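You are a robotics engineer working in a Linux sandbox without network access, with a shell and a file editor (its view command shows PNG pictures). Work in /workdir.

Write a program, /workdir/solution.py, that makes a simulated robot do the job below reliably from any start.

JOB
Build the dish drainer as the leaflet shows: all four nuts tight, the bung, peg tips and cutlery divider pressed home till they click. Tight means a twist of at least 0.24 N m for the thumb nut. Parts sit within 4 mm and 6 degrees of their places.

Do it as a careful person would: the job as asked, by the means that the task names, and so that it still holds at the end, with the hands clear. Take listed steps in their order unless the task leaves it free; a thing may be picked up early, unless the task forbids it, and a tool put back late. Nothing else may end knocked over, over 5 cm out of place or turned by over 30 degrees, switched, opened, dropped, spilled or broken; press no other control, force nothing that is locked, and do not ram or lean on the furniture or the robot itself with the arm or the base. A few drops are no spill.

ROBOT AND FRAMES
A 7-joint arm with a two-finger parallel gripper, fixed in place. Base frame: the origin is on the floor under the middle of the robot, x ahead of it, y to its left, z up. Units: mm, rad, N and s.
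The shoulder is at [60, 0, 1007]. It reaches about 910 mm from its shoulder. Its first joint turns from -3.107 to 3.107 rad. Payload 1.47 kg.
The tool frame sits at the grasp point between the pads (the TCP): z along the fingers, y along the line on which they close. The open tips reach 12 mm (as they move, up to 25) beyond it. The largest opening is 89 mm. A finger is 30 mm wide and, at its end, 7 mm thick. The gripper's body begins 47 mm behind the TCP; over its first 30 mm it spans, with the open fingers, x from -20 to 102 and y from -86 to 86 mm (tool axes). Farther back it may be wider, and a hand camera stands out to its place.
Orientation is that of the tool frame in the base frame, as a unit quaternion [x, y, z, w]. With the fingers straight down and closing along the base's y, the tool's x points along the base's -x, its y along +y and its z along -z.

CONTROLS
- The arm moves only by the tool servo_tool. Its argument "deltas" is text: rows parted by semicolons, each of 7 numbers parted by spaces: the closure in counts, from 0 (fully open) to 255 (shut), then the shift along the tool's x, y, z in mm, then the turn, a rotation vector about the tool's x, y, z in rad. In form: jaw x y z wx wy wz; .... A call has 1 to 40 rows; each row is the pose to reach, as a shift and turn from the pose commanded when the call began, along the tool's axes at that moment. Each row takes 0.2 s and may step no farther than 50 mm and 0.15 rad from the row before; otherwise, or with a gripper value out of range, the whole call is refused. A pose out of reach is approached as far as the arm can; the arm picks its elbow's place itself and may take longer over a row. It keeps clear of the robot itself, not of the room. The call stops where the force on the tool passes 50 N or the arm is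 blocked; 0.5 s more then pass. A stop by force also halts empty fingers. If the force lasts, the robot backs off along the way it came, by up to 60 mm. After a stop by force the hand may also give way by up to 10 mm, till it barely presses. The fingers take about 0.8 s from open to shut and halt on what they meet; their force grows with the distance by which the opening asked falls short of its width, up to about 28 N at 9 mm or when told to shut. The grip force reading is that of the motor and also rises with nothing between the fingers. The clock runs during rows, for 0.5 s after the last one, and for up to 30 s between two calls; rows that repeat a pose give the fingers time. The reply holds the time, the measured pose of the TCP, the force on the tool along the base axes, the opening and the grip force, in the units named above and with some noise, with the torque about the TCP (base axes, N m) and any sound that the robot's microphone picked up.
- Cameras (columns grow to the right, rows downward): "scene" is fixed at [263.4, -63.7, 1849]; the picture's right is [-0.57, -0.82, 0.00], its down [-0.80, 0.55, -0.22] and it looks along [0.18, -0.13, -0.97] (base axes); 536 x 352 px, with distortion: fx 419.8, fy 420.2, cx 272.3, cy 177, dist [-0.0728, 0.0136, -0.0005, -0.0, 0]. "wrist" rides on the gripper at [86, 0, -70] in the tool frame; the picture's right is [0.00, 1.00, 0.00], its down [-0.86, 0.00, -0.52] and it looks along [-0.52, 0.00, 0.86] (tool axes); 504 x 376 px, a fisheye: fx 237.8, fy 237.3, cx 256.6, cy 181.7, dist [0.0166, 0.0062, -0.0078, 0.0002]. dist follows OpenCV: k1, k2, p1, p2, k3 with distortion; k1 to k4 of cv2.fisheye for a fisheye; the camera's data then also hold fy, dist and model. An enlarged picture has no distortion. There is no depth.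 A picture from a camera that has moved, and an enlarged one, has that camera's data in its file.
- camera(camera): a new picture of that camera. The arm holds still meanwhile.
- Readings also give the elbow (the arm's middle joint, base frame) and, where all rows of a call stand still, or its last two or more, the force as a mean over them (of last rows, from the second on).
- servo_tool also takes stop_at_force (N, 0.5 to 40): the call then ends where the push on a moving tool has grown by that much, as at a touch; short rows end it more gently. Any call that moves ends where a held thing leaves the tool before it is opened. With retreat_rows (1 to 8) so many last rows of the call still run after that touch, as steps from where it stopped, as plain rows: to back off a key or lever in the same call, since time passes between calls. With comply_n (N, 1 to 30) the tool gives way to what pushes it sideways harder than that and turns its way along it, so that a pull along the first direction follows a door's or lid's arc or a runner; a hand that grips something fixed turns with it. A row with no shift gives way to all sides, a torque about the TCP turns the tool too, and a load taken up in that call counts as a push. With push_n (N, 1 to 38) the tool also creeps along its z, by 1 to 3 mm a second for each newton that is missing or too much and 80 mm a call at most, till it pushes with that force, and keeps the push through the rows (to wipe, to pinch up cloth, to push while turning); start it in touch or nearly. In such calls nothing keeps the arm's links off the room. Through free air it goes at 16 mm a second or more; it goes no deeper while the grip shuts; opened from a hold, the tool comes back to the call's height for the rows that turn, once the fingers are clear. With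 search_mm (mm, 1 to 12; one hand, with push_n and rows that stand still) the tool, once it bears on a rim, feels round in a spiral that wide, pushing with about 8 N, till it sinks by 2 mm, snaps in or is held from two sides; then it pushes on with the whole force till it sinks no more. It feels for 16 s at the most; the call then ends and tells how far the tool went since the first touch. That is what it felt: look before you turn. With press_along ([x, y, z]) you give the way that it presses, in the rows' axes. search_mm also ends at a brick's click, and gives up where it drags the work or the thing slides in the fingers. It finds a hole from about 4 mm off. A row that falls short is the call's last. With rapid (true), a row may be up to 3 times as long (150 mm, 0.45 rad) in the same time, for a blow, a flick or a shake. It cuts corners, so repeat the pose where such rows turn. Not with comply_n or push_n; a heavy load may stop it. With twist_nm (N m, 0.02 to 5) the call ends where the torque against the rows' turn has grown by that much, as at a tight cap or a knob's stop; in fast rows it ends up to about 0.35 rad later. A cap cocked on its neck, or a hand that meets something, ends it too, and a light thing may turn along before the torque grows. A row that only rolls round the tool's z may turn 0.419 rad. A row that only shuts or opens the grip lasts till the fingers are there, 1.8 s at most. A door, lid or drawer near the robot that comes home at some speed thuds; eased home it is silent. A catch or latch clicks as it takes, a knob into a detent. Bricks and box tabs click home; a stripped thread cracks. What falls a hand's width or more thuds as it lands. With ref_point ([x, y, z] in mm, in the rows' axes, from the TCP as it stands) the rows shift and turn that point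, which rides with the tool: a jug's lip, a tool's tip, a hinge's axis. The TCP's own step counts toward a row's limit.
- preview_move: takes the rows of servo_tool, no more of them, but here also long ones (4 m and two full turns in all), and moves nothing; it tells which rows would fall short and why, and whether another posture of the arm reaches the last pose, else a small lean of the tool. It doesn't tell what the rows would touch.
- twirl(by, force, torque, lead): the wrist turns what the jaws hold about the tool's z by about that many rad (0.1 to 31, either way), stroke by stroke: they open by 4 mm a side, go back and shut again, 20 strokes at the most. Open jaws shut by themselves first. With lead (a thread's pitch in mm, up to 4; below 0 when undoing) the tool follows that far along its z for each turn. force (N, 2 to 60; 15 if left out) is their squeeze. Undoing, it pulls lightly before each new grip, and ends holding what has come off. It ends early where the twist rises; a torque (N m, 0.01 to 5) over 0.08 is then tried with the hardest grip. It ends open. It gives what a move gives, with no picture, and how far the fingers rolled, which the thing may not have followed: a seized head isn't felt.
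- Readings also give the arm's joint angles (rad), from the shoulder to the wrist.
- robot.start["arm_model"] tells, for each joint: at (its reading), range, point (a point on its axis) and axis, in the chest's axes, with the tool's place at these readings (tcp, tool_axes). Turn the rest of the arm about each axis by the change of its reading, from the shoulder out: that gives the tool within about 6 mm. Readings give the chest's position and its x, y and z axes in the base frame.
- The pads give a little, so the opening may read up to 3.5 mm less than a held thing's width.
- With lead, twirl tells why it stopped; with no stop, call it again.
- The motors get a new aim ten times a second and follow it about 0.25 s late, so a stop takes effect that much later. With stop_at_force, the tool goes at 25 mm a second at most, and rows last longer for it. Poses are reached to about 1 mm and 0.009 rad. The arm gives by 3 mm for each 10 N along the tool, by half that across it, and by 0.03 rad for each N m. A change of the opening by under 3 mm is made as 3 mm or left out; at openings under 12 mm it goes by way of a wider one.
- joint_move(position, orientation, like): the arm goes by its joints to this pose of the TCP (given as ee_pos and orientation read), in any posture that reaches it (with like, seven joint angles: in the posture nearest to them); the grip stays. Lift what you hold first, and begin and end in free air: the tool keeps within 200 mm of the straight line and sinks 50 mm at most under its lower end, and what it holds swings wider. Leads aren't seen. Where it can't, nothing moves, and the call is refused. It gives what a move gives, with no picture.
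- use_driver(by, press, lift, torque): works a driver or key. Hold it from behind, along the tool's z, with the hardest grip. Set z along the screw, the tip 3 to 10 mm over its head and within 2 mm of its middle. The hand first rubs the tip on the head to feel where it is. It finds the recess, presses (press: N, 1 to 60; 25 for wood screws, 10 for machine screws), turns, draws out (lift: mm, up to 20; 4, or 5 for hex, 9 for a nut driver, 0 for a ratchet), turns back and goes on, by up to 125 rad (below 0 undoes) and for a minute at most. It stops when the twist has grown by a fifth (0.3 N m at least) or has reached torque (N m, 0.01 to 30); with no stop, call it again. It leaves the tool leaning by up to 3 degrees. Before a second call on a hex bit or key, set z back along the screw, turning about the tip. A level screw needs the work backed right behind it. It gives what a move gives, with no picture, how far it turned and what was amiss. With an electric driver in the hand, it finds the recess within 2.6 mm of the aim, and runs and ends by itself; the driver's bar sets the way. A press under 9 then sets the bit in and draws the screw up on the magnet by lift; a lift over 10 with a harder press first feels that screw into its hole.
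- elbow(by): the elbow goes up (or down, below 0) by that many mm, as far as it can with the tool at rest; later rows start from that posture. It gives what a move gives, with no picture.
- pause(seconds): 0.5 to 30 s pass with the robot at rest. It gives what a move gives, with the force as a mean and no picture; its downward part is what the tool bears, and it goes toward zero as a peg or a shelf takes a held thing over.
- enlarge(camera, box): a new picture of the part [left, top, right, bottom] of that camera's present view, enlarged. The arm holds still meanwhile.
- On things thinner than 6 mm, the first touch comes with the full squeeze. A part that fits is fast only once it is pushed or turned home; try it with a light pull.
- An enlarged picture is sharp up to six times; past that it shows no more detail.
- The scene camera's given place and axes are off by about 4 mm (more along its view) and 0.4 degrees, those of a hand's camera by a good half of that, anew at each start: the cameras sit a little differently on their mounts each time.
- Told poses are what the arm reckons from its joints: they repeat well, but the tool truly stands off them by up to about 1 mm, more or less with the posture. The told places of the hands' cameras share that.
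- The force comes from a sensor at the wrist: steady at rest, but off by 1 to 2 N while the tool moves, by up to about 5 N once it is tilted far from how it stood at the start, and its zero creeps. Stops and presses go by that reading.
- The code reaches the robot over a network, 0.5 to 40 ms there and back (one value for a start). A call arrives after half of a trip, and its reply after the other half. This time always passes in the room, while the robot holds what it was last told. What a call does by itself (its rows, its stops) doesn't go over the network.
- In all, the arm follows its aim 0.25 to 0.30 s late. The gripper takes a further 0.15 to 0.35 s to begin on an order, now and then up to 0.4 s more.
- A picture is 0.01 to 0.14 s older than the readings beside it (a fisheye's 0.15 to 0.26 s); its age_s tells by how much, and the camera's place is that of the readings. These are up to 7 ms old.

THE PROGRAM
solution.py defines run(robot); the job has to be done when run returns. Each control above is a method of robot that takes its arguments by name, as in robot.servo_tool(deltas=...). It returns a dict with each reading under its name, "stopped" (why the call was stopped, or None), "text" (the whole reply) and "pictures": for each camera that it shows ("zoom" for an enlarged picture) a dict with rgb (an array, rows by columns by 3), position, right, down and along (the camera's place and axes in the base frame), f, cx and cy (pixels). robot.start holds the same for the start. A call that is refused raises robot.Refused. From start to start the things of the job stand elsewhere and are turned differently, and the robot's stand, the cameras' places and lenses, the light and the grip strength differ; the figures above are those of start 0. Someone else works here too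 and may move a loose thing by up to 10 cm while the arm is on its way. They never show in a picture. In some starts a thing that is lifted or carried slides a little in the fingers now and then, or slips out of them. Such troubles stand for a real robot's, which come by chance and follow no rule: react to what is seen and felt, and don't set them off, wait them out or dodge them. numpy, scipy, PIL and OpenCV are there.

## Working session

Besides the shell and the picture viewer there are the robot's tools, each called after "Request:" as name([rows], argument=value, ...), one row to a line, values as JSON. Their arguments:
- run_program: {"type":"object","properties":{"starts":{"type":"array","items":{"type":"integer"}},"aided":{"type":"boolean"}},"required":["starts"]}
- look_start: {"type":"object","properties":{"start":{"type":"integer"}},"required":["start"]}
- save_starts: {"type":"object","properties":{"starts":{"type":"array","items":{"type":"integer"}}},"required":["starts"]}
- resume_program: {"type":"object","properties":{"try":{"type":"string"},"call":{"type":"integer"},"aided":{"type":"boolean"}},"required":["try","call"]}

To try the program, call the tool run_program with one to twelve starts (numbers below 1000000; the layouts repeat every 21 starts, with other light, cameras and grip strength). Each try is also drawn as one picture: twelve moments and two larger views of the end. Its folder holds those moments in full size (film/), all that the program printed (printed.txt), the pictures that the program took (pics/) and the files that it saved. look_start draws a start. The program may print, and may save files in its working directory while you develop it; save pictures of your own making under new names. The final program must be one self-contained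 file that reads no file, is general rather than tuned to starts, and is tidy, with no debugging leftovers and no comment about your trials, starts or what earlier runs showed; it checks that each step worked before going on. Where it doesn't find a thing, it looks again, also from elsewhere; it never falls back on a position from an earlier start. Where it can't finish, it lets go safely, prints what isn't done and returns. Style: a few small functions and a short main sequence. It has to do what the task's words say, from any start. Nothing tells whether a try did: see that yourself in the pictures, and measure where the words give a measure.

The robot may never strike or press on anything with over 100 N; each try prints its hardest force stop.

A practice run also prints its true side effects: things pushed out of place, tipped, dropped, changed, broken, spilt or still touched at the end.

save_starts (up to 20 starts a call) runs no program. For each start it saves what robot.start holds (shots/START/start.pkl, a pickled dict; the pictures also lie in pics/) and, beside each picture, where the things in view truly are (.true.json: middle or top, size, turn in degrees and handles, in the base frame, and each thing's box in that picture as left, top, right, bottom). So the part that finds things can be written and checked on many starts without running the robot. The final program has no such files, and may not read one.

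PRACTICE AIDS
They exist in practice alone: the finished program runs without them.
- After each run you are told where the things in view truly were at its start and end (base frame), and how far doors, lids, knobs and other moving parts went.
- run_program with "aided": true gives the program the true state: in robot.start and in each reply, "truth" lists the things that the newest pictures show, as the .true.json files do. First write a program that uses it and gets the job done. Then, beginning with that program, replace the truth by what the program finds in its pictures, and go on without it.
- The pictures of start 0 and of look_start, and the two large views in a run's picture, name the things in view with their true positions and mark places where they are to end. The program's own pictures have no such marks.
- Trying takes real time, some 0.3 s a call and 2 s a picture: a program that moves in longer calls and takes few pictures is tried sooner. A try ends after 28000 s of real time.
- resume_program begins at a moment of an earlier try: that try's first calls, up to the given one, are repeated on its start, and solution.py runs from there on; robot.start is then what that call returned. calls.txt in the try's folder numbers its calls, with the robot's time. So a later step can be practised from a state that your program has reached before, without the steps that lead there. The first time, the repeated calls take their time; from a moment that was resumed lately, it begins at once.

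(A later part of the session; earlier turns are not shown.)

```bash
cd /workdir; cat src/f_bench.py
```

```text
# ---------------------------------------------------------------- what stands on the table

SAFE = 125.0  # over this height nothing stands but the leaflet and the built pegs
LOW = 26.0  # at this height a part is carried over the bare table
COLUMN = np.vstack([circle(100, SHOULDER[2] + z, 15, SHOULDER[:2])[0] for z in range(-260, 100, 20)])


def depth_in(polygon, point):
    """How far a point lies within a polygon, seen from above; below 0 outside."""
    return cv2.pointPolygonTest(polygon, (float(point[0]), float(point[1])), True)


@dataclass(eq=False)
class Thing:
    kind: Kind
    pose: np.ndarray
    fallen: bool = False  # it does not stand as it was laid out
    cramped: bool = False  # it has to be taken out of a tight spot and put down again
    doubt: float = 0.0  # grows with each attempt to take it

    @property
    def cloud(self):
        return apply(self.pose, self.kind.shape.cloud)

    @property
    def solids(self):
        return self.kind.shape.placed(self.pose)

    @property
    def footprint(self):
        return cv2.convexHull(self.cloud[:, :2].astype(np.float32))

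    def overlies(self, pose):
        return depth_in(self.footprint, pose[:3, 3]) > -4


class Room:
    """The points that the arm must keep off, over a table at some level."""

    def __init__(self, points, level):
        self.tree, self.points, self.level = cKDTree(points), np.vstack([points, COLUMN]), level

    def gaps(self, tool, blocks):
        """How far (up to 30 mm) each block in the tool's frame, and lastly the forearm, is from the points."""
        middle = apply(tool, (0, 0, -60))
        near = apply(inv(tool), self.points[np.linalg.norm(self.points[:, :2] - middle[:2], axis=1) < 190])
        links = forearm(tool)
        behind = min(self.tree.query(links)[0].min(), links[:, 2].min() - self.level) - 55
        return np.array([block.distance(near).min(initial=30) for block in blocks] + [min(behind, 30)])

    def headroom(self, tool, blocks):
        """How far the lowest of some blocks in the tool's frame is over the table."""
        return tool[2, 3] - self.level + min(np.minimum(block.low * tool[2, :3], block.high * tool[2, :3]).sum()
                                             for block in blocks)

    def rise(self, pose, blocks, margin):
        """How far a pose must go up for some blocks in its frame to pass over everything; below 0 if it may sink."""
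        points = self.tree.data
        near = apply(inv(pose), points[np.linalg.norm(points[:, :2] - pose[:2, 3], axis=1) < 240])
        corners = np.array([(block.low - margin, block.high + margin) for block in blocks])
        rises = (near - corners[:, :, None]) / (pose[2, :3] + 1e-9)
        enter, leave = rises.min(1).max(2), rises.max(1).min(2)
        return leave[enter < leave].max(initial=LOW - self.headroom(pose, blocks))

    def forearm_rise(self, tool):
        """How far a pose must go up for the forearm to pass over everything."""
        offsets = self.tree.data[self.tree.data[:, 2] > self.level + 50, None] - forearm(tool)
        return offsets[np.linalg.norm(offsets[..., :2], axis=2) < 65, 2].max(initial=-np.inf) + 65

    def effort(self, tool, width):
        """How awkward a pose of the hand is; infinite if it cannot be taken."""
        if tool[2, 2] > 0.05 or abs(tool[2, 0]) > 0.9 or not 152 < stretch(tool) < 646 or recline(tool) > 0.68:
            return np.inf
        polar, needed, blocks = to_polar(tool), stretch(tool), hand_blocks(width) + [CAMERA]
        if abs(polar[3]) > 2.6 or self.headroom(tool, blocks) < 1:
            return np.inf
        gaps = self.gaps(tool, blocks)
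        if gaps.min() < 0.5:
            return np.inf
        crowding = (np.r_[1, 2, 6, 1, 2, 6, 10, 3, 10, 20] / (gaps + 1)).sum()
        strain = max(needed - 605, 175 - needed, 0) / 20
        slant = np.linalg.norm(polar[4:])
        return crowding + strain + 4 * slant + 2 * slant ** 4 + 0.15 * abs(polar[3])


class Bench:
    """The arm, and all that it knows to be on the table."""

    def __init__(self, robot):
        self.arm = Arm(robot)
        self.level = SHOULDER[2] - 270
        self.edge = self.base = self.holder = self.leaflet = None
        self.loose, self.built = [], []  # built things have their poses in the base's frame
        self.held = None  # with its pose in the tool's frame
        self.taken = None  # the part last taken, as it stood
        self.lost = None  # where a missing part was last
        self.sweeps = itertools.cycle([(480, 380, 4), (640, 310, 6), (300, 310, 6)])  # radius, height, pictures
        self.bumps = []  # points at which the fingers met something unseen
        self.doubted = []  # parts that a close look did not confirm
        self.stuck = False  # a long move has fallen short

    def things(self, *but):
        fitted = [Thing(part.kind, self.base.pose @ part.pose) for part in self.built if part not in but]
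        return [thing for thing in [self.base, self.holder, self.leaflet] + self.loose + fitted
                if thing and thing not in but]

    def room(self, *but):
        return Room(np.vstack([thing.cloud for thing in self.things(*but)] + self.bumps + [np.zeros(3)]), self.level)

    def carried(self):
        return [Thing(self.held.kind, self.arm.tool @ self.held.pose)] if self.held else []

    def covers(self, *but):
        """The solids that can stand between the camera and some things."""
        return [solid for thing in self.things(*but) + self.carried() for solid in thing.solids]

    def lacking(self, kind):
        """How many parts of a kind are not accounted for."""
        known = sum(thing.kind is kind for thing in self.things() + self.carried())
        return sum(step.kind is kind for step in PLAN) - known

    def on_table(self, pose):
        return depth_in(self.edge, pose[:3, 3]) > -8

    def check_hold(self):
        """If the held part is gone, it is to be looked for first under the hand."""
        if self.held and self.arm.width < self.held.kind.thinnest - 6:
            kind, self.lost, self.held = self.held.kind, self.arm.tool @ self.held.pose, None
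            if not self.taken.fallen and apart(self.lost, self.taken.pose) < 30:
                self.loose.append(Thing(kind, self.taken.pose, doubt=-10))
            raise Trouble(f"the {kind.name} slipped out of the fingers")

    def arrive(self, goal, done):
        """Checks the hold and the hand's place after a long move, and keeps the elbow up."""
        arm = self.arm
        if not done:
            arm.rest()
        self.check_hold()
        self.stuck = not done and differ(goal, arm.tool, 4, 0.03)
        if self.stuck:
            raise Trouble("the arm did not get to its goal")
        if 0.6 < abs(arm.joints[2]) < 1.5:
            arm.call("elbow", by=200)

    def travel(self, goal, width=None):
        """Takes the hand to a pose, high over what is in its way; an empty one opens to a width meanwhile."""
        arm, room = self.arm, self.room()
        start, blocks = arm.aim, hand_blocks(max(width or 0, arm.width)) + [CAMERA]
        if self.held:
            width, blocks = None, blocks + [Block.round(self.held.cloud)]
        for height in np.arange(self.level + SAFE + 25, self.level + 460, 20):
            a, b = (within_reach(shift(z=max(height - pose[2, 3], 0)) @ pose, 635) for pose in (start, goal))
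            across = arc(a, b, arm.joints[6])
            if all(room.headroom(pose, blocks) > SAFE - 2 and room.gaps(pose, blocks).min() > 24
                   for pose in [a] + across):
                break
        done = a[2, 3] < start[2, 3] + 1 or arm.move(a)
        if done and width is not None:
            arm.aim_jaw(width)
        self.arrive(goal, done and arm.follow(across + plumb(b[2, 3], goal)))

    def low_way(self, room, corners, goal, pace):
        """Poses that take the held part past some corners and over a goal, no higher than it must go."""
        arm, held = self.arm, self.held
        hand, box = hand_blocks(arm.width) + [CAMERA], [Block.round(held.kind.shape.cloud)]
        margin, unseen = {HOOP: 28, RAIL: 16}.get(held.kind, 12), CUP.top * self.lacking(CUP)

        def cleared(tool):
            rises = room.rise(tool, hand, 12), room.rise(tool @ held.pose, box, margin), room.forearm_rise(tool)
            return shift(z=max(rises) + unseen) @ tool

        poses = [cleared(within_reach(cleared(pose), 640))
                 for pose in route(arm.aim, corners, goal, arm.joints[6], pace)]
        heights = maximum_filter1d([pose[2, 3] for pose in poses], 3)
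        heights = np.minimum(np.maximum.accumulate(heights), np.maximum.accumulate(heights[::-1])[::-1])
        heights[-1] = max(heights[-1], goal[2, 3])
        return [arm.aim] + [within_reach(shift(z=z - pose[2, 3]) @ pose, 643) for z, pose in zip(heights, poses)]

    def carry(self, goal):
        """Takes the held part over a goal by a way that is low and keeps off the table's edge."""
        room, base = self.room(), self.base.pose
        front, depth = 160 * np.sign(apply(inv(base), SHOULDER)[1]), (inv(base) @ goal)[1, 3]
        rounds = [apply(base, [(-x, front, 0), (x, front, 0), (x, depth, 0)]) for x in (-215, 215)]
        detours = [corners[i:j] for corners in rounds for i, j in itertools.combinations(range(4), 2)]

        def risk(corners):
            places = np.array([(tool @ self.held.pose)[:3, 3] for tool in self.low_way(room, corners, goal, 45)])
            hazards = [1 + ((place[2] - self.level) / 30) ** 2 + 15 * np.exp(-depth_in(self.edge, place) / 60)
                       for place in (places[1:] + places[:-1]) / 2]
            return np.linalg.norm(np.diff(places, axis=0), axis=1) @ hazards

        way = self.low_way(room, min([[]] + detours * int(apart(self.arm.aim, goal) > 60), key=risk), goal, 20)
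        self.arrive(way[-1], self.arm.follow([pose for a, b in zip(way, way[1:]) for pose in straight(a, b, 22)]))

    def unwind(self):
        """Brings the arm back to its usual posture, high over the table, if its joints have drifted round."""
        arm = self.arm
        if abs(arm.joints[2]) < 0.8 and abs(arm.joints[4]) < 2 and not self.stuck:
            return
        azimuth, wrist = np.clip(to_polar(arm.aim)[[0, 3]], -2, 2)
        goal = from_polar([azimuth, 460, self.level + 310, wrist, 0, 0, 0])
        if self.stuck and arm.aim[2, 3] < goal[2, 3]:
            arm.follow(plumb(arm.aim[2, 3], within_reach(shift(z=goal[2, 3] - arm.aim[2, 3]) @ arm.aim)))
        try:
            self.travel(goal)
        except Trouble:
            if arm.tool[2, 3] < self.level + 230:
                raise
        for out in (0, 1):  # a flipped wrist turns back only with the hand held out
            pose = from_polar(to_polar(goal) + out * np.array([0, 173, 177, 0, np.sin(wrist), np.cos(wrist), 0]))
            if arm.swing(pose, [azimuth, -0.07, 0, 1.88, 0, 1.33 - out, wrist]):
                return self.travel(goal)


# ---------------------------------------------------------------- finding things

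def overhead(bench, azimuth, radius, height):
    """A picture down on the table, with the TCP this high over it."""
    pitch = np.clip((radius - 260) / 400, 0, 0.5)
    pose = from_polar([azimuth, max(radius, 260), bench.level + height, 0, 0, pitch, 0])
    bench.unwind()
    bench.travel(within_reach(pose), WIDEST)
    return bench.arm.look()


def beside(bench, pose, side, height):
    azimuth, radius = to_polar(pose)[:2]
    return overhead(bench, azimuth + side / radius, radius - 0.37 * height, height)


def around(bench, pose):
    """Two pictures of a place, from either side of it."""
    return [beside(bench, pose, side, 300) for side in (-70, 70)]


def sweep(bench):
    """Pictures of the whole table, from other places each time."""
    radius, height, count = next(bench.sweeps)
    azimuths = 0.15 + np.linspace(-0.175, 0.175, count) * (count + 2)
    order = 1 if bearing(bench.arm.tool[:3, 3]) < 0.15 else -1
    return [overhead(bench, azimuth, radius, height) for azimuth in azimuths[::order]]


def table_middle(bench):
    return np.r_[SHOULDER[:2] + (350, 0), bench.level]


def take_stock(bench, views, middle, radius):
    """Brings the parts on the table up to date with some views; gives those that were not in their places."""
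    standing = [part for part in bench.loose if part.kind in LOOSE and not part.fallen]
    views = [view.behind(bench.covers(*standing)) for view in views]
    field, gone = Survey(views, np.r_[middle[:2], bench.level], radius), []
    for kind in LOOSE:
        known = [part for part in standing if part.kind is kind]
        shown = [part for part in known if np.abs(part.cloud - middle)[:, :2].max() < radius - 30
                 and any(view.behind(bench.covers(part)).shows(part.cloud, 15).mean() > 0.85 for view in views)]
        found = field.find(kind, len(known) + bench.lacking(kind) + 1) if shown or bench.lacking(kind) else []
        for part in known:
            same = [i for i, pose in enumerate(found) if apart(pose, part.pose) < 16]
            if same:
                part.pose = found.pop(same[0])
            elif part in shown:
                bench.loose.remove(part)
                gone.append(part)
        barred = [part for part in bench.doubted if part.kind is kind]
        barred += [part for part in bench.loose if part.kind in LOOSE[:LOOSE.index(kind)]]
        found = [pose for pose in found if bench.on_table(pose) and not any(part.overlies(pose) for part in barred)]
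        bench.loose += [Thing(kind, pose) for pose in found[:bench.lacking(kind)]]
    return gone


def survey(bench):
    """Finds the base, the leaflet, the holder and the loose parts."""
    views = []
    for _ in range(3):
        views += sweep(bench)
        whole = Survey(views, table_middle(bench), 800)
        bases, holders = whole.find(BASE), whole.find(HOLDER)
        if bases and holders:
            break
    else:
        raise Trouble("the base or the holder is not to be seen")
    bench.base = Thing(BASE, bases[0])
    facing = bearing(bases[0][:3, 3]) - np.pi / 2 + np.arange(-1, 1, 0.05)
    leaflets = Survey(views, bases[0][:3, 3], 480).find(LEAFLET, yaws=facing)
    bench.leaflet = Thing(LEAFLET, leaflets[0]) if leaflets else None
    turned = [holders[0] @ turn(z=k * np.pi / 2) for k in range(4)]
    bench.holder = Thing(HOLDER, max(turned, key=lambda pose: sum(
        match(views, kind.shape, pose @ slot) for kind, slot in SLOTS)))
    bench.loose = [Thing(kind, bench.holder.pose @ slot) for kind, slot in SLOTS]
    for again in range(3):
        if any(bench.lacking(kind) for kind in LOOSE):
            views += sweep(bench) if again else []
            bench.edge = Survey(views, table_middle(bench), 800).edge()
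            take_stock(bench, views, table_middle(bench), 800)


def crossed(views, kind, guess):
    """A guess slid over the first of two views and then along its sight, to suit the second; with its score."""
    score, pose = slide(views[0], kind.shape, guess, 4 + 0.65 * kind.size, np.eye(3)[:2])
    more, pose = slide(views[1], kind.shape, pose, 25, unit(pose[None, :3, 3] - views[0].eye))
    return score + more, pose


def polished(views, kind, pose, level):
    """A pose pulled freely onto the edges of some views, and kept above a level."""
    pose = refine(views, kind.shape, pose, pose, (8, 8, 8, 0.2, 0.2, 0.2), pose @ kind.middle)
    return max(pose, kind.resting(pose, level), key=lambda pose: pose[2, 3])


def evidence(views, kind, pose):
    """For how many edges a part at a pose accounts in some views, and its mean score in them."""
    scores = np.array([fit([view], kind.shape, pose, (2, 2, 0, 0, 0, 0), 2.5, shift(*pose[:3, 3]))[0] for view in views])
    return (scores - 0.4) @ [len(seen_outline(view, kind.shape, pose)[0]) for view in views], scores.mean()


def any_poses(views, kind, point, level):
    """Likely poses of a part near a point, however it lies; the best first."""
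    small = [view.reduced(min(30 / (kind.size * view.scale(point)), 1)) for view in views]
    found = []
    for tilt in np.arange(8 if kind.long else 13) * np.pi / 12:
        yaws = np.arange(0, 2 * np.pi, 0.16 / max(np.sin(tilt), kind.long, 0.01))
        for sector in np.array_split(yaws, 1 + len(yaws) // 8):
            guesses = [shift(*point) @ turn(z=yaw) @ turn(x=tilt) @ inv(kind.middle) for yaw in sector]
            pose = max((crossed(small, kind, kind.resting(guess, level)) for guess in guesses), key=first)[1]
            pose = polished(views, kind, polished(small, kind, pose, level), level)
            edges, score = evidence(views, kind, pose)
            if score > (0.72 if kind is RAIL else 0.58):
                found.append((edges, pose))
    return [pose for _, pose in sorted(found, key=first, reverse=True)]


def coloured(view, part):
    """Whether a view shows a part's colour where the part is thought to be."""
    pixels = view.project(part.cloud[view.shows(part.cloud)]).round().astype(int)
    hits = tones_of(view)[pixels[:, 1], pixels[:, 0]] == list(PALETTE).index(part.kind.tone)
    return hits.sum() >= {HOOP: 0, BUNG: 0.65}.get(part.kind, 0.27) * len(hits)


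def right_way_round(bench, pose):
    """The pose of the lying cup or its reverse, whichever suits a slanting look at one of its ends."""
    arm, room, middle = bench.arm, bench.room(), pose @ CUP.middle

    def drawback(tool):
        return room.effort(tool, WIDEST) - 25 * abs(unit((inv(middle) @ tool @ arm.mount)[:3, 3])[2])

    bench.travel(min((shift(*middle[:3, 3]) @ downward(yaw, pitch) @ shift(z=-170)
                      for yaw in YAWS for pitch in PITCHES), key=drawback))
    views = [arm.zoom(apply(pose, CUP.shape.cloud)).behind(bench.covers())]
    return max(pose, middle @ turn(x=np.pi) @ inv(CUP.middle), key=lambda pose: evidence(views, CUP, pose))


def examine(bench, kind, spot):
    """The part that is near a spot, from close looks on two sides; None if there is none."""
    level = bench.level + (FLOOR if bench.base.overlies(spot) else HOLDER.top if bench.holder.overlies(spot) else 0)
    point, views = np.r_[spot[:2, 3], level + 10], []
    for side in (-85, 85):
        whole = beside(bench, spot, side, 170)
        views.append(bench.arm.zoom(point[None], kind.size + 30).behind(bench.covers()))
    known = [part.pose @ kind.middle for part in bench.things() if part.kind is kind]
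    poses = [pose for pose in any_poses(views, kind, point, level)
             if all(apart(pose @ kind.middle, other) > 14 for other in known)]
    if not poses or not coloured(whole, Thing(kind, poses[0])):
        return None
    pose = right_way_round(bench, poses[0]) if kind is CUP and abs(poses[0][2, 2]) < 0.6 else poses[0]
    if lean(pose) > 0.2 or (kind in LOOSE and pose[2, 3] > bench.level + 5):
        return Thing(kind, pose, fallen=True)
    return Thing(kind, kind.resting(upright(pose, 0), bench.level) if kind in LOOSE else pose)


def confirm(bench, views, part):
    """Corrects the pose of a loose part from some views; False if it is not there."""
    kind, about = part.kind, part.pose
    spread = {HOOP: (1.5, 1.5, 0, 0.1, 0.005, 0.02), PEG: (1.5, 1.5, 0, 0.02, 0.02, 0)}.get(
        kind, (10, 10, 0, 0, 0, 0.05 * bool(kind.period)))
    if part.fallen:
        spread, about = (5, 5, 0.5, 0.03, 0.03, 0.1), shift(*part.cloud.mean(0))
    guesses = [part.pose @ other for other in LOOKALIKES.get(kind, [SAME])]
    score, pose = fit([view.behind(bench.covers(part)) for view in views], kind.shape, part.pose, spread,
                      13 if kind in LOOSE else 8, about, guesses)
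    there = score > (0.45 if part.fallen else 0.55) and apart(pose @ kind.middle, part.pose @ kind.middle) < 20
    if there:
        part.pose = pose
    return there


def restock(bench, kind):
    """Looks in the holder for parts of a kind that are not accounted for."""
    views = refind(bench, bench.holder)
    for part in [Thing(kind, bench.holder.pose @ slot) for suited, slot in SLOTS if suited is kind]:
        known = any(apart(part.pose, other.pose) < 15 for other in bench.loose)
        if bench.lacking(kind) and not known and confirm(bench, views, part):
            bench.loose.append(part)


def search(bench, kind):
    """Looks for a missing part, standing or fallen: round where it was last, or else all over the table."""
    near, bench.lost = bench.lost, None
    if kind not in LOOSE:
        restock(bench, kind)
        if not bench.lacking(kind):
            return
    views = sweep(bench) if near is None else around(bench, near)
    take_stock(bench, views, table_middle(bench), 800)
    if not bench.lacking(kind):
        return
    alike = [thing for thing in bench.things() if thing.kind.tone == kind.tone or thing is bench.leaflet]
    covers = [(solid, at) for thing in alike for solid, at in thing.solids if not isinstance(solid, Wire)]
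    spots = Survey([view.behind(covers) for view in views], table_middle(bench), 800).patches(kind)
    spots = [spot for spot in spots if bench.on_table(spot) and not any(thing.overlies(spot) for thing in alike)
             and abs(bearing(spot[:3, 3])) < 1.9 and apart(spot, shift(*SHOULDER)) < 950]
    for spot in sorted(spots, key=lambda spot: apart(spot, bench.base.pose if near is None else near))[:5]:
        part = examine(bench, kind, spot)
        if part:
            return bench.loose.append(part)


def relocate(bench, fixture, pose):
    """Sets the base or the holder at a pose, level on the table, with what stands in it."""
    pose = shift(*pose[:2, 3], bench.level) @ turn(z=heading(pose))
    for part in bench.loose:
        if fixture is bench.holder and fixture.overlies(part.pose):
            part.pose = pose @ inv(fixture.pose) @ part.pose
    fixture.pose = pose


def sight_fixture(bench, fixture, view):
    """Corrects the pose of the base or the holder from a view; False if it is not there."""
    score, pose = fit([view.behind(bench.covers(fixture))], fixture.kind.shape, fixture.pose,
                      (8, 8, 2, 0.004, 0.004, 0.03), 10)
    if score > 0.45:
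        relocate(bench, fixture, pose)
    return score > 0.45


def refind(bench, fixture):
    """Finds the base or the holder after it has been moved; gives the views of it."""
    views = [view.behind(solid for thing in bench.carried() for solid in thing.solids)
             for view in around(bench, fixture.pose)]
    for pose in Survey(views, fixture.pose[:3, 3], 320).find(fixture.kind):
        spin = wrap(heading(pose) - heading(fixture.pose), fixture.kind.period)
        relocate(bench, fixture, shift(*pose[:3, 3]) @ turn(z=heading(fixture.pose) + spin))
        return views
    raise Trouble(f"the {fixture.kind.name} is not to be seen")


def calibrate(bench):
    """Finds how the camera sits on the hand, from views of the base on all sides and a touch on its floor."""
    arm, base = bench.arm, bench.base
    marks = BASE.shape.cloud[::25]
    sights = []
    bench.unwind()
    for wrist in (2.4, 0.8, -0.8, -2.4):
        polar = to_polar(base.pose @ shift(z=SAFE + 25) @ downward(0))
        bench.travel(from_polar(np.r_[polar[:3], wrist, 0, 0, 0]) @ shift(-35), 0)
        view = arm.look()
        score, pose = fit([view], BASE.shape, base.pose, (20, 20, 10, 0.02, 0.02, 0.1), 14)
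        if score < 0.45:
            raise Trouble("the base is not where it was seen")
        seen = marks[view.shows(apply(pose, marks))]
        sights.append((view, seen, view.project(apply(pose, seen))))

    def misfit(x):
        pose = shift(*x[:3]) @ base.pose @ turn(z=x[3])
        gaps = [view.project(apply(view.pose @ inv(from_twist(x[4:])) @ inv(view.pose) @ pose, seen)) - pixels
                for view, seen, pixels in sights]
        return np.r_[np.concatenate(gaps).ravel(), x[4:] / (3, 3, 3, 0.005, 0.005, 0.005)]

    x = least_squares(misfit, np.zeros(10)).x
    if np.std(misfit(x)) > 1:
        raise Trouble("the views of the base do not agree")
    base.pose = shift(*x[:3]) @ base.pose @ turn(z=x[3])
    spot = frame(arm.tool[:3, :3], apply(base.pose, (-50, -10, FLOOR + tips_beyond(0))))
    arm.move(shift(z=22) @ spot)
    if arm.move(shift(z=-22) @ spot, 1.5, stop_at_force=4):
        raise Trouble("the fingers did not meet the floor of the base")
    arm.rest()
    error = arm.tool[2, 3] - spot[2, 3]
    if abs(error) > 17:
        raise Trouble("the floor of the base is not where it was seen")
    arm.mount = shift(z=-error) @ arm.mount @ from_twist(x[4:])
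    bench.level = base.pose[2, 3] + error
    rise = shift(z=bench.level - bench.holder.pose[2, 3])
    for thing in bench.things(base):
        thing.pose = rise @ thing.pose
    base.pose[2, 3] = bench.level
```

```bash
cd /workdir; cat src/g_pick.py
```

```text
# ---------------------------------------------------------------- picking


def opening(part):
    kind = part.kind
    if part.cramped:
        return np.ptp(kind.shape.cloud[:, 1]) + 6
    return kind.width + {HOOP: 7, RAIL: 8, BUNG: 22}.get(kind, 16)


def pinch(kind, yaw, pitch, roll=0.0, aside=None):
    """The tool's pose for a grip over the origin, with the lowest corner of the fingers at its height."""
    if aside is None:
        aside = 0 if kind.long else np.clip(25 * pitch, -8, 8)
    height = (15 - abs(aside)) * abs(np.sin(pitch)) + 7 * np.cos(pitch) + (kind.width / 2 + 7) * abs(roll)
    return shift(z=height) @ downward(yaw, pitch, roll) @ shift(aside, 0, 7 - tips_beyond(kind.width))


def yaws_along(part, stride):
    """Headings of the hand at every so many steps from a lying part's axis; all of them if it is on end."""
    axis = part.pose[:3, 0 if part.kind.long else 2]
    return np.arctan2(axis[1], axis[0]) + YAWS[::1 if abs(axis[2]) > 0.97 else stride]


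def grasps(part):
    """The tool poses, in the frame of a part's stance, at which it can be gripped, each with its drawback."""
    kind = part.kind
    spots, yaws = [(0, shift(z=kind.tips))], YAWS[::12 if kind.long else 1]
    rolls = (0, -0.12, 0.12, -0.24, 0.24) if kind is HOOP else (0,)
    if kind is RAIL:
        faces = [shift(z=kind.tips)] + [kind.middle @ turn(x=way * np.pi / 2) for way in (1, -1) if part.fallen]
        spots = [((x / 22) ** 2, shift(x) @ face) for x in range(-108, 109, 36) for face in faces]
    elif part.fallen:
        heights, (x, y, z) = part.cloud[:, 2], apply(part.pose, (0, 0, kind.grip))
        spots = [(0, inv(part.pose) @ shift(x, y, max(heights.min() + 1.5, z - 9, min(heights.max() - 45, z))))]
        yaws, rolls = yaws_along(part, 12), rolls[:3]
    elif kind is HOOP:
        spots.append((2, shift(z=kind.tips + 12)))
    return [(drawback, spot @ pinch(kind, yaw, pitch, roll)) for drawback, spot in spots
            for yaw in yaws for pitch in PITCHES for roll in rolls]


def tight_grasps(part):
    """Shallow grips and those with the corners of the fingers: on a small part also from end to end, on a rail
    also near its ends."""
    kind = part.kind
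    middle = inv(part.pose) @ shift(*(part.pose @ kind.middle)[:3, 3])
    spots = [(abs(x) / 10 + 12 / depth, shift(x) @ middle @ shift(z=-depth))
             for x in ((-118, 0, 118) if kind is RAIL else (0,)) for depth in (6.5, 3.5, 1)]
    return [(drawback + abs(aside) / 4, spot @ pinch(kind, yaw, pitch, aside=aside))
            for drawback, spot in spots for yaw in yaws_along(part, 6 if kind.size < 20 else 12)
            for pitch, aside in itertools.product(PITCHES, (-12, 0, 12)) if pitch * aside >= 0]


def stance(part):
    """The pose that a part takes between the fingers; in the holder it may lean a little."""
    return part.pose if part.fallen else upright(part.pose, part.kind.tips + 20)


def best_seat(kind, seat, room, period, *holds):
    """The least effort with which a part can be held in a seat by some grasps, and the seat turned to suit."""
    seats = [frame(turn(z=yaw)[:3, :3] @ seat[:3, :3], seat[:3, 3]) for yaw in YAWS[::int(period / 0.26) or 1]]
    return min(((sum(room.effort(seat @ grasp, kind.width + 7) for grasp in holds), seat) for seat in seats), key=first)


def lies(kind, grasp):
    """How a held part may be put down, with the drawbacks: upright, tilted and left to settle, on its side if it
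    is upside down, or just as it hangs."""
    plain = [(0, SAME), (100, frame((downward(0) @ inv(grasp))[:3, :3], 0))]
    if kind.long:
        return plain + [(30, turn(x=roll)) for roll in (0.73, -0.73) if kind is RAIL]
    across = turn(z=np.pi / 2 - np.arctan2(grasp[1, 1], grasp[0, 1]))
    tilts = [(10, 0.3)] * int(kind.top < 30) + [(30, np.pi / 2)] * int(grasp[2, 2] > 0.3)
    return plain + [(drawback, turn(y=way * tilt) @ across) for drawback, tilt in tilts for way in (1, -1)]


@functools.lru_cache(1)
def free_places(bench, kind, room):
    """Where a part may be put down: in the holder, or on the most open table at some distances from the robot."""
    footprints = [thing.footprint for thing in bench.things()]
    line = np.outer(np.linspace(-1, 1, 7) if kind.long else [0], (kind.size, 0, 0))

    def openness(place):
        gaps = [min(depth_in(bench.edge, point) - 50, *(-depth_in(other, point) for other in footprints))
                for point in apply(place, line)]
        return min(*gaps, 110) - 0.03 * apart(place, bench.arm.aim)

    rays = [shift(*SHOULDER[:2], room.level) @ turn(z=azimuth) for azimuth in np.arange(-1.6, 1.6, 0.06)]
    places = [max((ray @ shift(radius) @ turn(z=yaw) for ray in rays), key=openness)
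              for radius in (330, 400, 470, 540, 610) for yaw in (0, np.pi / 2)[:1 + kind.long]]
    return ([(0, bench.holder.pose @ slot) for suited, slot in SLOTS if suited is kind]
            + [((110 - openness(place)) / 8, place) for place in places if openness(place) > 0])


def best_rest(bench, kind, grasp, room):
    """The least effort with which a part can be put down, and its pose there. One that is left lying is turned
    so that it can be taken again from the side of its top."""
    options = [(np.inf, None)]
    for (crowding, place), (drawback, lie) in itertools.product(free_places(bench, kind, room), lies(kind, grasp)):
        rest, in_holder = kind.resting(place @ lie, place[2, 3]), place[2, 3] > bench.level + 2
        gap = max(2 - room.headroom(rest @ grasp, hand_blocks(kind.width + 7)), 0)  # the fingers are down first
        if gap > 12 or (in_holder and lie is not SAME):
            continue
        holds = [grasp]
        if lean(rest) > 0.35 and not kind.long:
            later = [hold for _, hold in grasps(Thing(kind, shift(z=-gap) @ rest, fallen=True))]
            holds.append(min(later, key=lambda hold: abs(hold[2, 2] + 0.78)))
        cost, rest = best_seat(kind, shift(z=gap) @ rest, room, np.pi * kind.long, *holds)
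        points = apply(rest, kind.shape.cloud)
        if room.tree.query(points[points[:, 2] > bench.level + 30 * in_holder - 1])[0].min() > 6:
            topples = kind is HOOP and not in_holder and lie is SAME
            options.append((cost + crowding + drawback + 2 * gap + 150 * topples, shift(z=-gap) @ rest))
    return min(options, key=first)


def onward(bench, part, seat, grasp, room):
    """The least effort with which a part goes on from a grasp; a fallen one may be put down once more."""
    direct = best_seat(part.kind, seat, room, part.kind.period, grasp)[0]
    return min(direct, 30 + best_rest(bench, part.kind, grasp, room)[0]) if part.fallen and direct > 30 else direct


def best_grasp(bench, part, seat):
    """The effort and the grasp that suit both a part's place and its seat."""
    kind, room = part.kind, bench.room(part)
    options = sorted(((drawback + room.effort(stance(part) @ grasp, opening(part)), grasp)
                      for drawback, grasp in (tight_grasps if part.cramped else grasps)(part)), key=first)
    best, later = options[0] if part.cramped else (np.inf, None), {}
    for cost, grasp in options:
        if cost < best[0]:
            key = tuple((grasp.ravel() if kind.period else grasp[2, :3]).round(1))
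            if key not in later:
                later[key] = onward(bench, part, seat, grasp, room)
            best = min(best, (cost + later[key], grasp), key=first)
    if best[0] == np.inf and part.fallen and not part.cramped:
        part.cramped = True
        return best_grasp(bench, part, seat)
    return best[0] + part.doubt - 200 * part.fallen + apart(part.pose, seat) / 100 * (kind in LOOSE), best[1]


def forget(bench, part):
    bench.loose.remove(part)
    bench.lost, bench.bumps = part.pose, []


def choose(bench, step):
    """The part that is to be taken for a step, and its grasp."""
    seat = bench.base.pose @ step.seat
    options = [best_grasp(bench, part, seat) + (part,) for part in bench.loose if part.kind is step.kind]
    if not options:
        raise Trouble(f"no {step.kind.name} is to be seen")
    cost, grasp, part = min(options, key=first)
    if cost == np.inf and not part.fallen and part.kind in LOOSE:
        part.fallen = True
        return choose(bench, step)
    part.doubt += 0.5
    if cost == np.inf or part.doubt > 4:
        forget(bench, part)
        raise Trouble(f"the {step.kind.name} is out of reach or hemmed in")
    return part, grasp


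def review(bench, part):
    """Looks down on a part and its surroundings, and finds again what has been moved."""
    view = bench.arm.look()
    if part.kind not in LOOSE and not part.fallen and bench.holder.overlies(part.pose):
        if not sight_fixture(bench, bench.holder, view):
            refind(bench, bench.holder)
    for gone in take_stock(bench, [view], part.pose[:3, 3], 240):
        if bench.lacking(gone.kind):
            bench.lost = gone.pose
            search(bench, gone.kind)


def sight(bench, part):
    """Looks closely at a loose part and corrects its pose; False if it is not there."""
    arm, top = bench.arm, part.cloud[part.cloud[:, 2] > part.cloud[:, 2].max() - 45]
    return confirm(bench, [arm.look() if part.kind is RAIL else arm.zoom(top, 16)], part)


def clearing(part):
    """How far the fingers must rise from their grip to be clear of a part."""
    return np.ptp(part.cloud[:, 2]).clip(max=45) + 10 if part.fallen else part.kind.top - part.kind.tips + 10


def draw_aside(bench, hoop, grasp):
    """With the fingertips on either side of a hoop in the holder, tilts it off its neighbour and goes on down."""
    arm, foot = bench.arm, upright(hoop.pose, 0)
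    sides = [np.sign((inv(foot) @ other.pose)[1, 3]) for other in bench.loose if 20 < apart(other.pose, foot) < 45]
    hoop.pose = foot @ turn(x=0.045 * sum(sides))
    goal = stance(hoop) @ grasp
    return all(arm.move(shift(z=z) @ goal, 5, stop_at_force=8) for z in (arm.tool[2, 3] - goal[2, 3] + 1, 0))


def approach(bench, step):
    """Brings the open hand round a part for a step, in a grasp that also suits its seat."""
    kind, arm = step.kind, bench.arm
    part, grasp = choose(bench, step)
    height = max(SAFE - kind.tips * (not part.fallen), clearing(part) + 25)
    bench.travel(within_reach(shift(z=height) @ part.pose @ grasp, 635), opening(part))
    review(bench, part)
    part, grasp = choose(bench, step)
    over = clearing(part)
    bench.travel(shift(z=over) @ stance(part) @ grasp, opening(part))
    if not sight(bench, part):
        forget(bench, part)
        bench.doubted.append(part)
        raise Trouble(f"the {kind.name} is not as it was")
    arm.settle(shift(z=over - 5) @ stance(part) @ grasp)
    down = not arm.halted and arm.lift(5 - over, 5, stop_at_force=8)
    if not down and not (kind is HOOP and not part.fallen and draw_aside(bench, part, grasp)):
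        bench.bumps.append(apply(arm.fingertips, np.outer((1, -1), (0, arm.width / 2 + 6, 0))))
        raise Trouble(f"the fingers met something on their way to the {kind.name}")
    return part


def centred(kind, pose, width):
    """The pose, in the tool's frame, into which the fingers push a part as they shut to a width."""
    axis, point = pose[:3, 0 if kind.long else 2], apply(pose, (0, 0, kind.grip))
    goal = axis * (1, 0, 1)
    if kind is RAIL or abs(axis[1]) > 0.7:  # it is taken by two flat faces
        axis, point = pose[:3, 1 if kind is RAIL and width > 21 else 2], (pose @ kind.middle)[:3, 3]
        goal = np.array([0, np.copysign(1, axis[1]), 0])
    return shift(point[0], 0, point[2]) @ onto(axis, goal) @ shift(*-point) @ pose


def fetch(bench, step):
    """Takes a part for a step and lifts it clear."""
    kind, arm = step.kind, bench.arm
    if bench.lacking(kind):
        search(bench, kind)
    part = approach(bench, step)
    arm.grip(0)
    if not kind.thinnest - 5 < arm.width < opening(part) - 4:
        arm.grip(opening(part))
        raise Trouble(f"the fingers missed the {kind.name}")
    pose = centred(kind, inv(arm.tool) @ part.pose, arm.width)
    if not part.fallen and lean(arm.tool @ pose) > 1:
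        part.pose, part.fallen = kind.resting(arm.tool @ pose, bench.level), True
        arm.grip(opening(part))
        raise Trouble(f"the {kind.name} lies on its side")
    bench.loose.remove(part)
    bench.taken, bench.held = part, Thing(kind, pose, cramped=part.cramped)
    arm.lift(24, 8)
    bench.check_hold()
    if part.fallen or kind is RAIL:
        sight_held(bench)


def squeezed(held, width):
    """The shape of a soft part in the fingers."""
    across = held.pose[1, :3]
    pressed = frame(np.eye(3) - max(1 - (width + 0.3) / held.kind.width, 0) * np.outer(across, across), 0)
    return Shape(held.kind.shape.placed(pressed), held.kind.shape.step)


def sight_held(bench):
    """Looks at the part in the fingers and corrects its pose, also after it has slid or swung."""
    held, arm = bench.held, bench.arm
    arm.rest()
    bench.check_hold()
    kind, expected = held.kind, arm.tool @ held.pose
    shape = squeezed(held, arm.width) if kind is TIP else kind.shape
    views = [arm.look() if kind is RAIL else arm.zoom(apply(expected, kind.shape.cloud), 12)]
    about = shift(*apply(expected, (0, 0, kind.grip))) @ downward(heading(arm.tool))
    plane, roll = about[:3, [0, 2]].T, 0.1 if kind is HOOP else 0.008
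    swings = itertools.product(np.arange(-5, 6) * 0.06 if kind is HOOP else (0,), np.arange(-4, 5) * 0.06)
    guesses = [about @ turn(*swing) @ inv(about) @ expected for swing in swings]
    slip = 25 if kind is CUP else 14
    fits = [fit(views, shape, expected, (0.7, 0.2, 0.3, roll, 0.015, 0.01), 1.5, about, plane=plane),
            fit(views, shape, expected, (0, 0.2, 6, roll, 0.015, 0.01), slip, about, plane=plane[1:]),
            fit(views, shape, expected, (1.5, 0.2, 6, roll, 0.15, 0.01), slip, about, guesses, plane)]
    score, pose = max(((score - 0.04 * freedom, pose) for freedom, (score, pose) in enumerate(fits)), key=first)
    if score > 0.3:
        held.pose = inv(arm.tool) @ pose
```

```bash
cd /workdir; cat src/h_place.py; ps aux | grep python | head
```

```text
# ---------------------------------------------------------------- placing

LEAD, FREE_RUN = 1.25, 18.2  # the nuts' pitch (mm), and how far they spin before they near the rail (rad)
TIGHT, TIGHT_ENOUGH = 0.33, 0.28  # N m


class Missed(Trouble):
    """The held part did not find its way in."""


def bring(bench, step):
    """Carries the held part over its place on the base; gives its seat, turned to suit the hand."""
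    held, base = bench.held, bench.base
    for again in range(3):
        cost, seat = best_seat(step.kind, base.pose @ step.seat, bench.room(), step.kind.period, inv(held.pose))
        if cost == np.inf:
            set_down(bench)
            raise Trouble(f"the {step.kind.name} does not go in as it is held")
        local = inv(base.pose) @ seat
        bench.carry(shift(z=step.entry + 22) @ seat @ inv(held.pose))
        if sight_fixture(bench, base, bench.arm.look()) or (again and step.host):
            return base.pose @ local
        sight_held(bench)
        refind(bench, base)
    raise Trouble("the base does not show clearly")


def sight_seat(bench, step, seat):
    """The pose of a seat, from a close look at what the part goes onto."""
    if step.host is None:
        return seat
    rim = step.host.cloud[step.host.cloud[:, 2] > step.entry - 6]
    view = bench.arm.zoom(apply(seat, rim[np.abs(rim[:, :2]).max(1) < 60]), 8).behind(bench.carried()[0].solids)
    sway = 0.02 * (step.kind is TIP)
    score, pose = fit([view], step.host, seat, (3, 3, 0, sway, sway, 0.01 * (step.kind is HOOP)), 5 if sway else 3)
    if score < 0.3:
        raise Trouble(f"the seat of the {step.kind.name} does not show clearly")
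    return upright(pose, step.entry)


def line_up(bench, step, seat):
    """Looks at the held part and at its seat from just above it; gives the seat as seen."""
    held, arm = bench.held, bench.arm
    hover = shift(z=step.entry + 20) @ seat @ inv(held.pose)
    back = -24 * to_polar(hover)[5] * unit(hover[:3, 0] * (1, 1, 0))
    arm.follow(plumb(arm.aim[2, 3], shift(*back) @ hover))
    before = held.pose
    sight_held(bench)
    if differ(before, held.pose, 5, 0.05):
        raise Trouble(f"the {step.kind.name} has moved in the fingers")
    return sight_seat(bench, step, seat)


def on_both_studs(arm):
    """Lowers a rail over the ends of its studs; False if one of them bears it up."""
    before = np.array(arm.now["torque"])
    return arm.lift(-8, 2, stop_at_force=6) and abs((arm.now["torque"] - before) @ arm.tool[:3, 1]) < 0.13


def insert(bench, step, seat, misses):
    """Lowers the held part into its host; after misses it turns a long part a little and feels round with others."""
    kind, arm = step.kind, bench.arm
    goal = seat @ turn(z=0.009 * kind.long * (0, 0, 1, -1)[misses % 4]) @ inv(bench.held.pose)
    caught = step.entry - {RAIL: 5, HOOP: 2 if misses else 5}.get(kind, 1.2)  # below this the chamfers lead it

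    def height():
        return arm.tool[2, 3] - goal[2, 3]

    arm.settle(shift(z=step.entry + 4) @ goal)
    if kind is not RAIL or on_both_studs(arm):
        arm.lift(-height() - 8, 2, stop_at_force=6)
        if step.entered < height() < caught:
            arm.lift(-height() - 8, 2, stop_at_force=14)
        elif height() > step.entered and misses and not kind.long:
            arm.rows([np.zeros(6)] * 3, push_n=10, search_mm=4, press_along=list(-arm.tool[2, :3]))
    bench.check_hold()
    if not -6 < height() < step.entered:
        drawn_out = arm.lift(step.entry + 10 - height(), 3, stop_at_force=12 if height() > step.entry - 5 else 7)
        bench.check_hold()
        if drawn_out or height() > step.entry - 5:
            raise Missed(f"the {kind.name} did not go in")


def press(arm, force, depth):
    """Pushes straight down until there is a click, the force is reached or the hand has sunk this deep."""
    start, zero = arm.tool[:3, 3], np.array(arm.now["force"])
    heard, push = len(arm.sounds), np.zeros(3)
    while len(arm.sounds) == heard and push[2] < force and arm.tool[2, 3] > start[2] - depth:
        across = 0.7 * (start - arm.tool[:3, 3] + 0.25 * push)[:2]
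        if not arm.move(shift(*across, -np.clip(0.5 * (force + 3 - push[2]), 2, 7)) @ arm.aim, 3):
            break
        push = arm.now["force"] - zero
    arm.move(frame(arm.aim[:3, :3], np.r_[start[:2], arm.tool[2, 3]]), 10)


def release(bench):
    part, bench.held = bench.held, None
    bench.arm.grip(min(bench.arm.width + 11.5, opening(part)))


def step_back(arm, part):
    if abs(arm.tool[2, 1]) > 0.3:
        arm.move(arm.aim @ shift(z=-30), 15)
    arm.lift(clearing(part) + 8, 15)


def press_from_above(bench, part, pose, force):
    """Presses a part that stands at a pose in its seat with the shut fingertips."""
    arm, room = bench.arm, bench.room(part)
    head = shift(*apply(pose, (0, 0, part.kind.top)))
    tools = [head @ downward(yaw, pitch) @ shift(z=-tips_beyond(0))
             for yaw in heading(pose) + np.arange(12) * np.pi / 6 for pitch in (0, 0.15, 0.3)]
    tool = min(tools, key=lambda pose: room.effort(pose, 0))
    bench.travel(shift(z=45) @ tool, 0)
    arm.settle(shift(z=12) @ tool)
    arm.lift(-20, 2, stop_at_force=4)
    press(arm, force, 8 if part.kind in CLICKING else 30)
    arm.lift(30, 15)


def free_sweep(bench, part, tool):
    """The range of the wrist's turn, about its present one, in which the hand clears everything."""
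    polar, room = to_polar(tool), bench.room(part)
    blocks = [block for block in hand_blocks(part.kind.width + 11) + [CAMERA] if block.high[2] < 0]
    ends = []
    for way in (-0.1, 0.1):
        end = polar[3]
        while abs(end + way) < 2.5 or way * end < 0:
            if room.gaps(from_polar(np.r_[polar[:3], end + way, 0, 0, 0]), blocks).min() < 6:
                break
            end += way
        ends.append(end)
    return ends


def final_twist(arm, zero):
    """Turns the gripped nut in small steps; gives the greatest twist that it took."""
    most = 0.0
    for k in range(24):
        arm.roll(0.036)
        most = max(most, arm.now["torque"][2] - zero)
        if most > TIGHT or (k > 7 and most < 0.1):
            break
    return most


def tighten(bench, part, seat):
    """Spins a nut down its stud, stroke by stroke, and turns it until the twist shows it tight; False if not."""
    arm, spun, snug, twist = bench.arm, 0.0, False, 0.0
    arm.move(shift(*seat[:3, 3]) @ shift(z=NUT.tips + 4 + tips_beyond(NUT.width)) @ downward(heading(arm.aim)))
    low, high = free_sweep(bench, part, arm.aim)
    for _ in range(30):
        back = low - to_polar(arm.aim)[3]
        arm.roll(max(back, -1.0) if snug else back)
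        if snug:
            arm.rest()
        zero, before = arm.now["torque"][2], to_polar(arm.aim)[3]
        arm.grip(0)
        gripped = arm.width > NUT.width - 5
        if gripped and snug:
            twist = final_twist(arm, zero)
            snug = twist > 0.1
        elif gripped and spun < FREE_RUN - 0.05:
            snug = not arm.roll(min(high - low, FREE_RUN - spun), lead=LEAD, twist_nm=0.2)
        elif gripped:
            snug = not arm.roll(min(high - low, 2.0), 0.05, LEAD * (spun < 22), twist_nm=0.13)
        spun += to_polar(arm.tool)[3] - before
        arm.grip(NUT.width + 11)
        if twist > TIGHT_ENOUGH or not gripped:
            break
    return twist > TIGHT_ENOUGH


def inspect(bench, part):
    """The pose of a part in its seat, as seen from here or else from higher up; None if it is not there."""
    kind, arm, seat = part.kind, bench.arm, bench.base.pose @ part.pose
    sway = 0.04 if kind in (HOOP, PEG) else 0.015
    spread = (0.4, 0.4, 6, sway, sway, 0.02 * bool(kind.period))
    guesses = [seat @ turn(x=angle) for angle in ((-0.05, 0, 0.05) if kind is HOOP else (0,))]
    for reach in (8, 30):
        view = arm.look() if kind is RAIL else arm.zoom(apply(seat, kind.shape.cloud), 2 + reach)
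        score, pose = fit([view.behind(bench.covers(part))], kind.shape, seat, spread, reach, guesses=guesses,
                          plane=np.array([UP, arm.tool[:3, 1]]))
        if score > 0.5:
            return pose
        bench.travel(within_reach(shift(z=50) @ arm.aim, 635))
        if not sight_fixture(bench, bench.base, arm.look()):
            refind(bench, bench.base)
        seat = bench.base.pose @ part.pose
    return None


def secure(bench, part, heard):
    """Sees to it that a part which has been let go in its seat is down, and tight or clicked where it must be."""
    kind, arm, seat = part.kind, bench.arm, bench.base.pose @ part.pose
    tight = kind is not NUT or tighten(bench, part, seat)
    step_back(arm, part)
    for attempt in range(4):
        pose = inspect(bench, part)
        if pose is None:
            bench.built.remove(part)
            bench.lost = seat
            raise Trouble(f"the {kind.name} is not in its place")
        down = pose[2, 3] - seat[2, 3] < 3
        if down and tight and (kind not in CLICKING or "snap" in arm.sounds[heard:]):
            return
        if kind is NUT:
            tight = tighten(bench, part, seat)
            step_back(arm, part)
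        elif attempt < 3:
            press_from_above(bench, part, pose, 44 if kind in CLICKING else 20)
    raise Trouble(f"the {kind.name} does not go home")


def place(bench, step, misses):
    """Sets the held part in its seat and lets it go."""
    arm, heard = bench.arm, len(bench.arm.sounds)
    seat = line_up(bench, step, bring(bench, step))
    insert(bench, step, seat, misses)
    if step.kind in CLICKING and "snap" not in arm.sounds[heard:]:
        press(arm, 40, step.entered + 3)
    bench.built.append(Thing(step.kind, inv(bench.base.pose) @ seat))
    release(bench)


def set_down(bench):
    """Puts the held part down in a free place."""
    held, arm = bench.held, bench.arm
    sight_held(bench)
    cost, rest = best_rest(bench, held.kind, inv(held.pose), bench.room())
    if cost == np.inf:
        raise Trouble(f"there is no place for the {held.kind.name} as it is held")
    bench.carry(shift(z=LOW) @ rest @ inv(held.pose))
    sight_held(bench)
    arm.settle(shift(z=22) @ rest @ inv(held.pose))
    arm.lift(-32, 2, stop_at_force=4)
    release(bench)
    part = Thing(held.kind, rest, fallen=lean(rest) > 0.35)
    if part.fallen:
        bench.lost = rest @ part.kind.middle
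    else:
        part.pose = part.kind.resting(upright(rest, 0), bench.level) if part.kind in LOOSE else rest
        bench.loose.append(part)
    step_back(arm, part)


# ---------------------------------------------------------------- the job

def prepare(bench):
    for _ in range(3):
        try:
            survey(bench)
            return calibrate(bench)
        except Trouble as trouble:
            print("looking again:", trouble)
    raise Trouble("the table could not be surveyed")


def build(bench, step):
    """Does one step of the leaflet, trying again after a mishap."""
    count, misses, bench.bumps, bench.doubted = len(bench.built), 0, [], []
    for _ in range(20):
        try:
            if len(bench.built) == count:
                bench.unwind()
                if not bench.held:
                    fetch(bench, step)
                if bench.held.cramped or (misses == 4 and step.kind in LOOSE):
                    misses = 0
                    set_down(bench)
                    continue
                heard = len(bench.arm.sounds)
                place(bench, step, misses)
            return secure(bench, bench.built[-1], heard)
        except Trouble as trouble:
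            print("trying again:", trouble)
            misses += isinstance(trouble, Missed)
    raise Trouble(f"the {step.kind.name} could not be fitted")


def withdraw(bench):
    """Puts down whatever is held and takes the hand clear."""
    for _ in range(3):
        try:
            bench.unwind()
            if bench.held:
                set_down(bench)
            return bench.travel(from_polar([bearing(bench.arm.aim[:3, 3]), 400, bench.level + 320, 0, 0, 0, 0]))
        except Trouble as trouble:
            print("the hand is not clear:", trouble)


def run(robot):
    bench, done = Bench(robot), 0
    try:
        prepare(bench)
        for step in PLAN:
            build(bench, step)
            done += 1
    except Trouble as trouble:
        print(f"stopped: {trouble}; not done:", ", ".join(step.kind.name for step in PLAN[done:]))
    withdraw(bench)
agent    12093  0.0  0.0   4320  2656 ?        S    00:24   0:00 grep python
```

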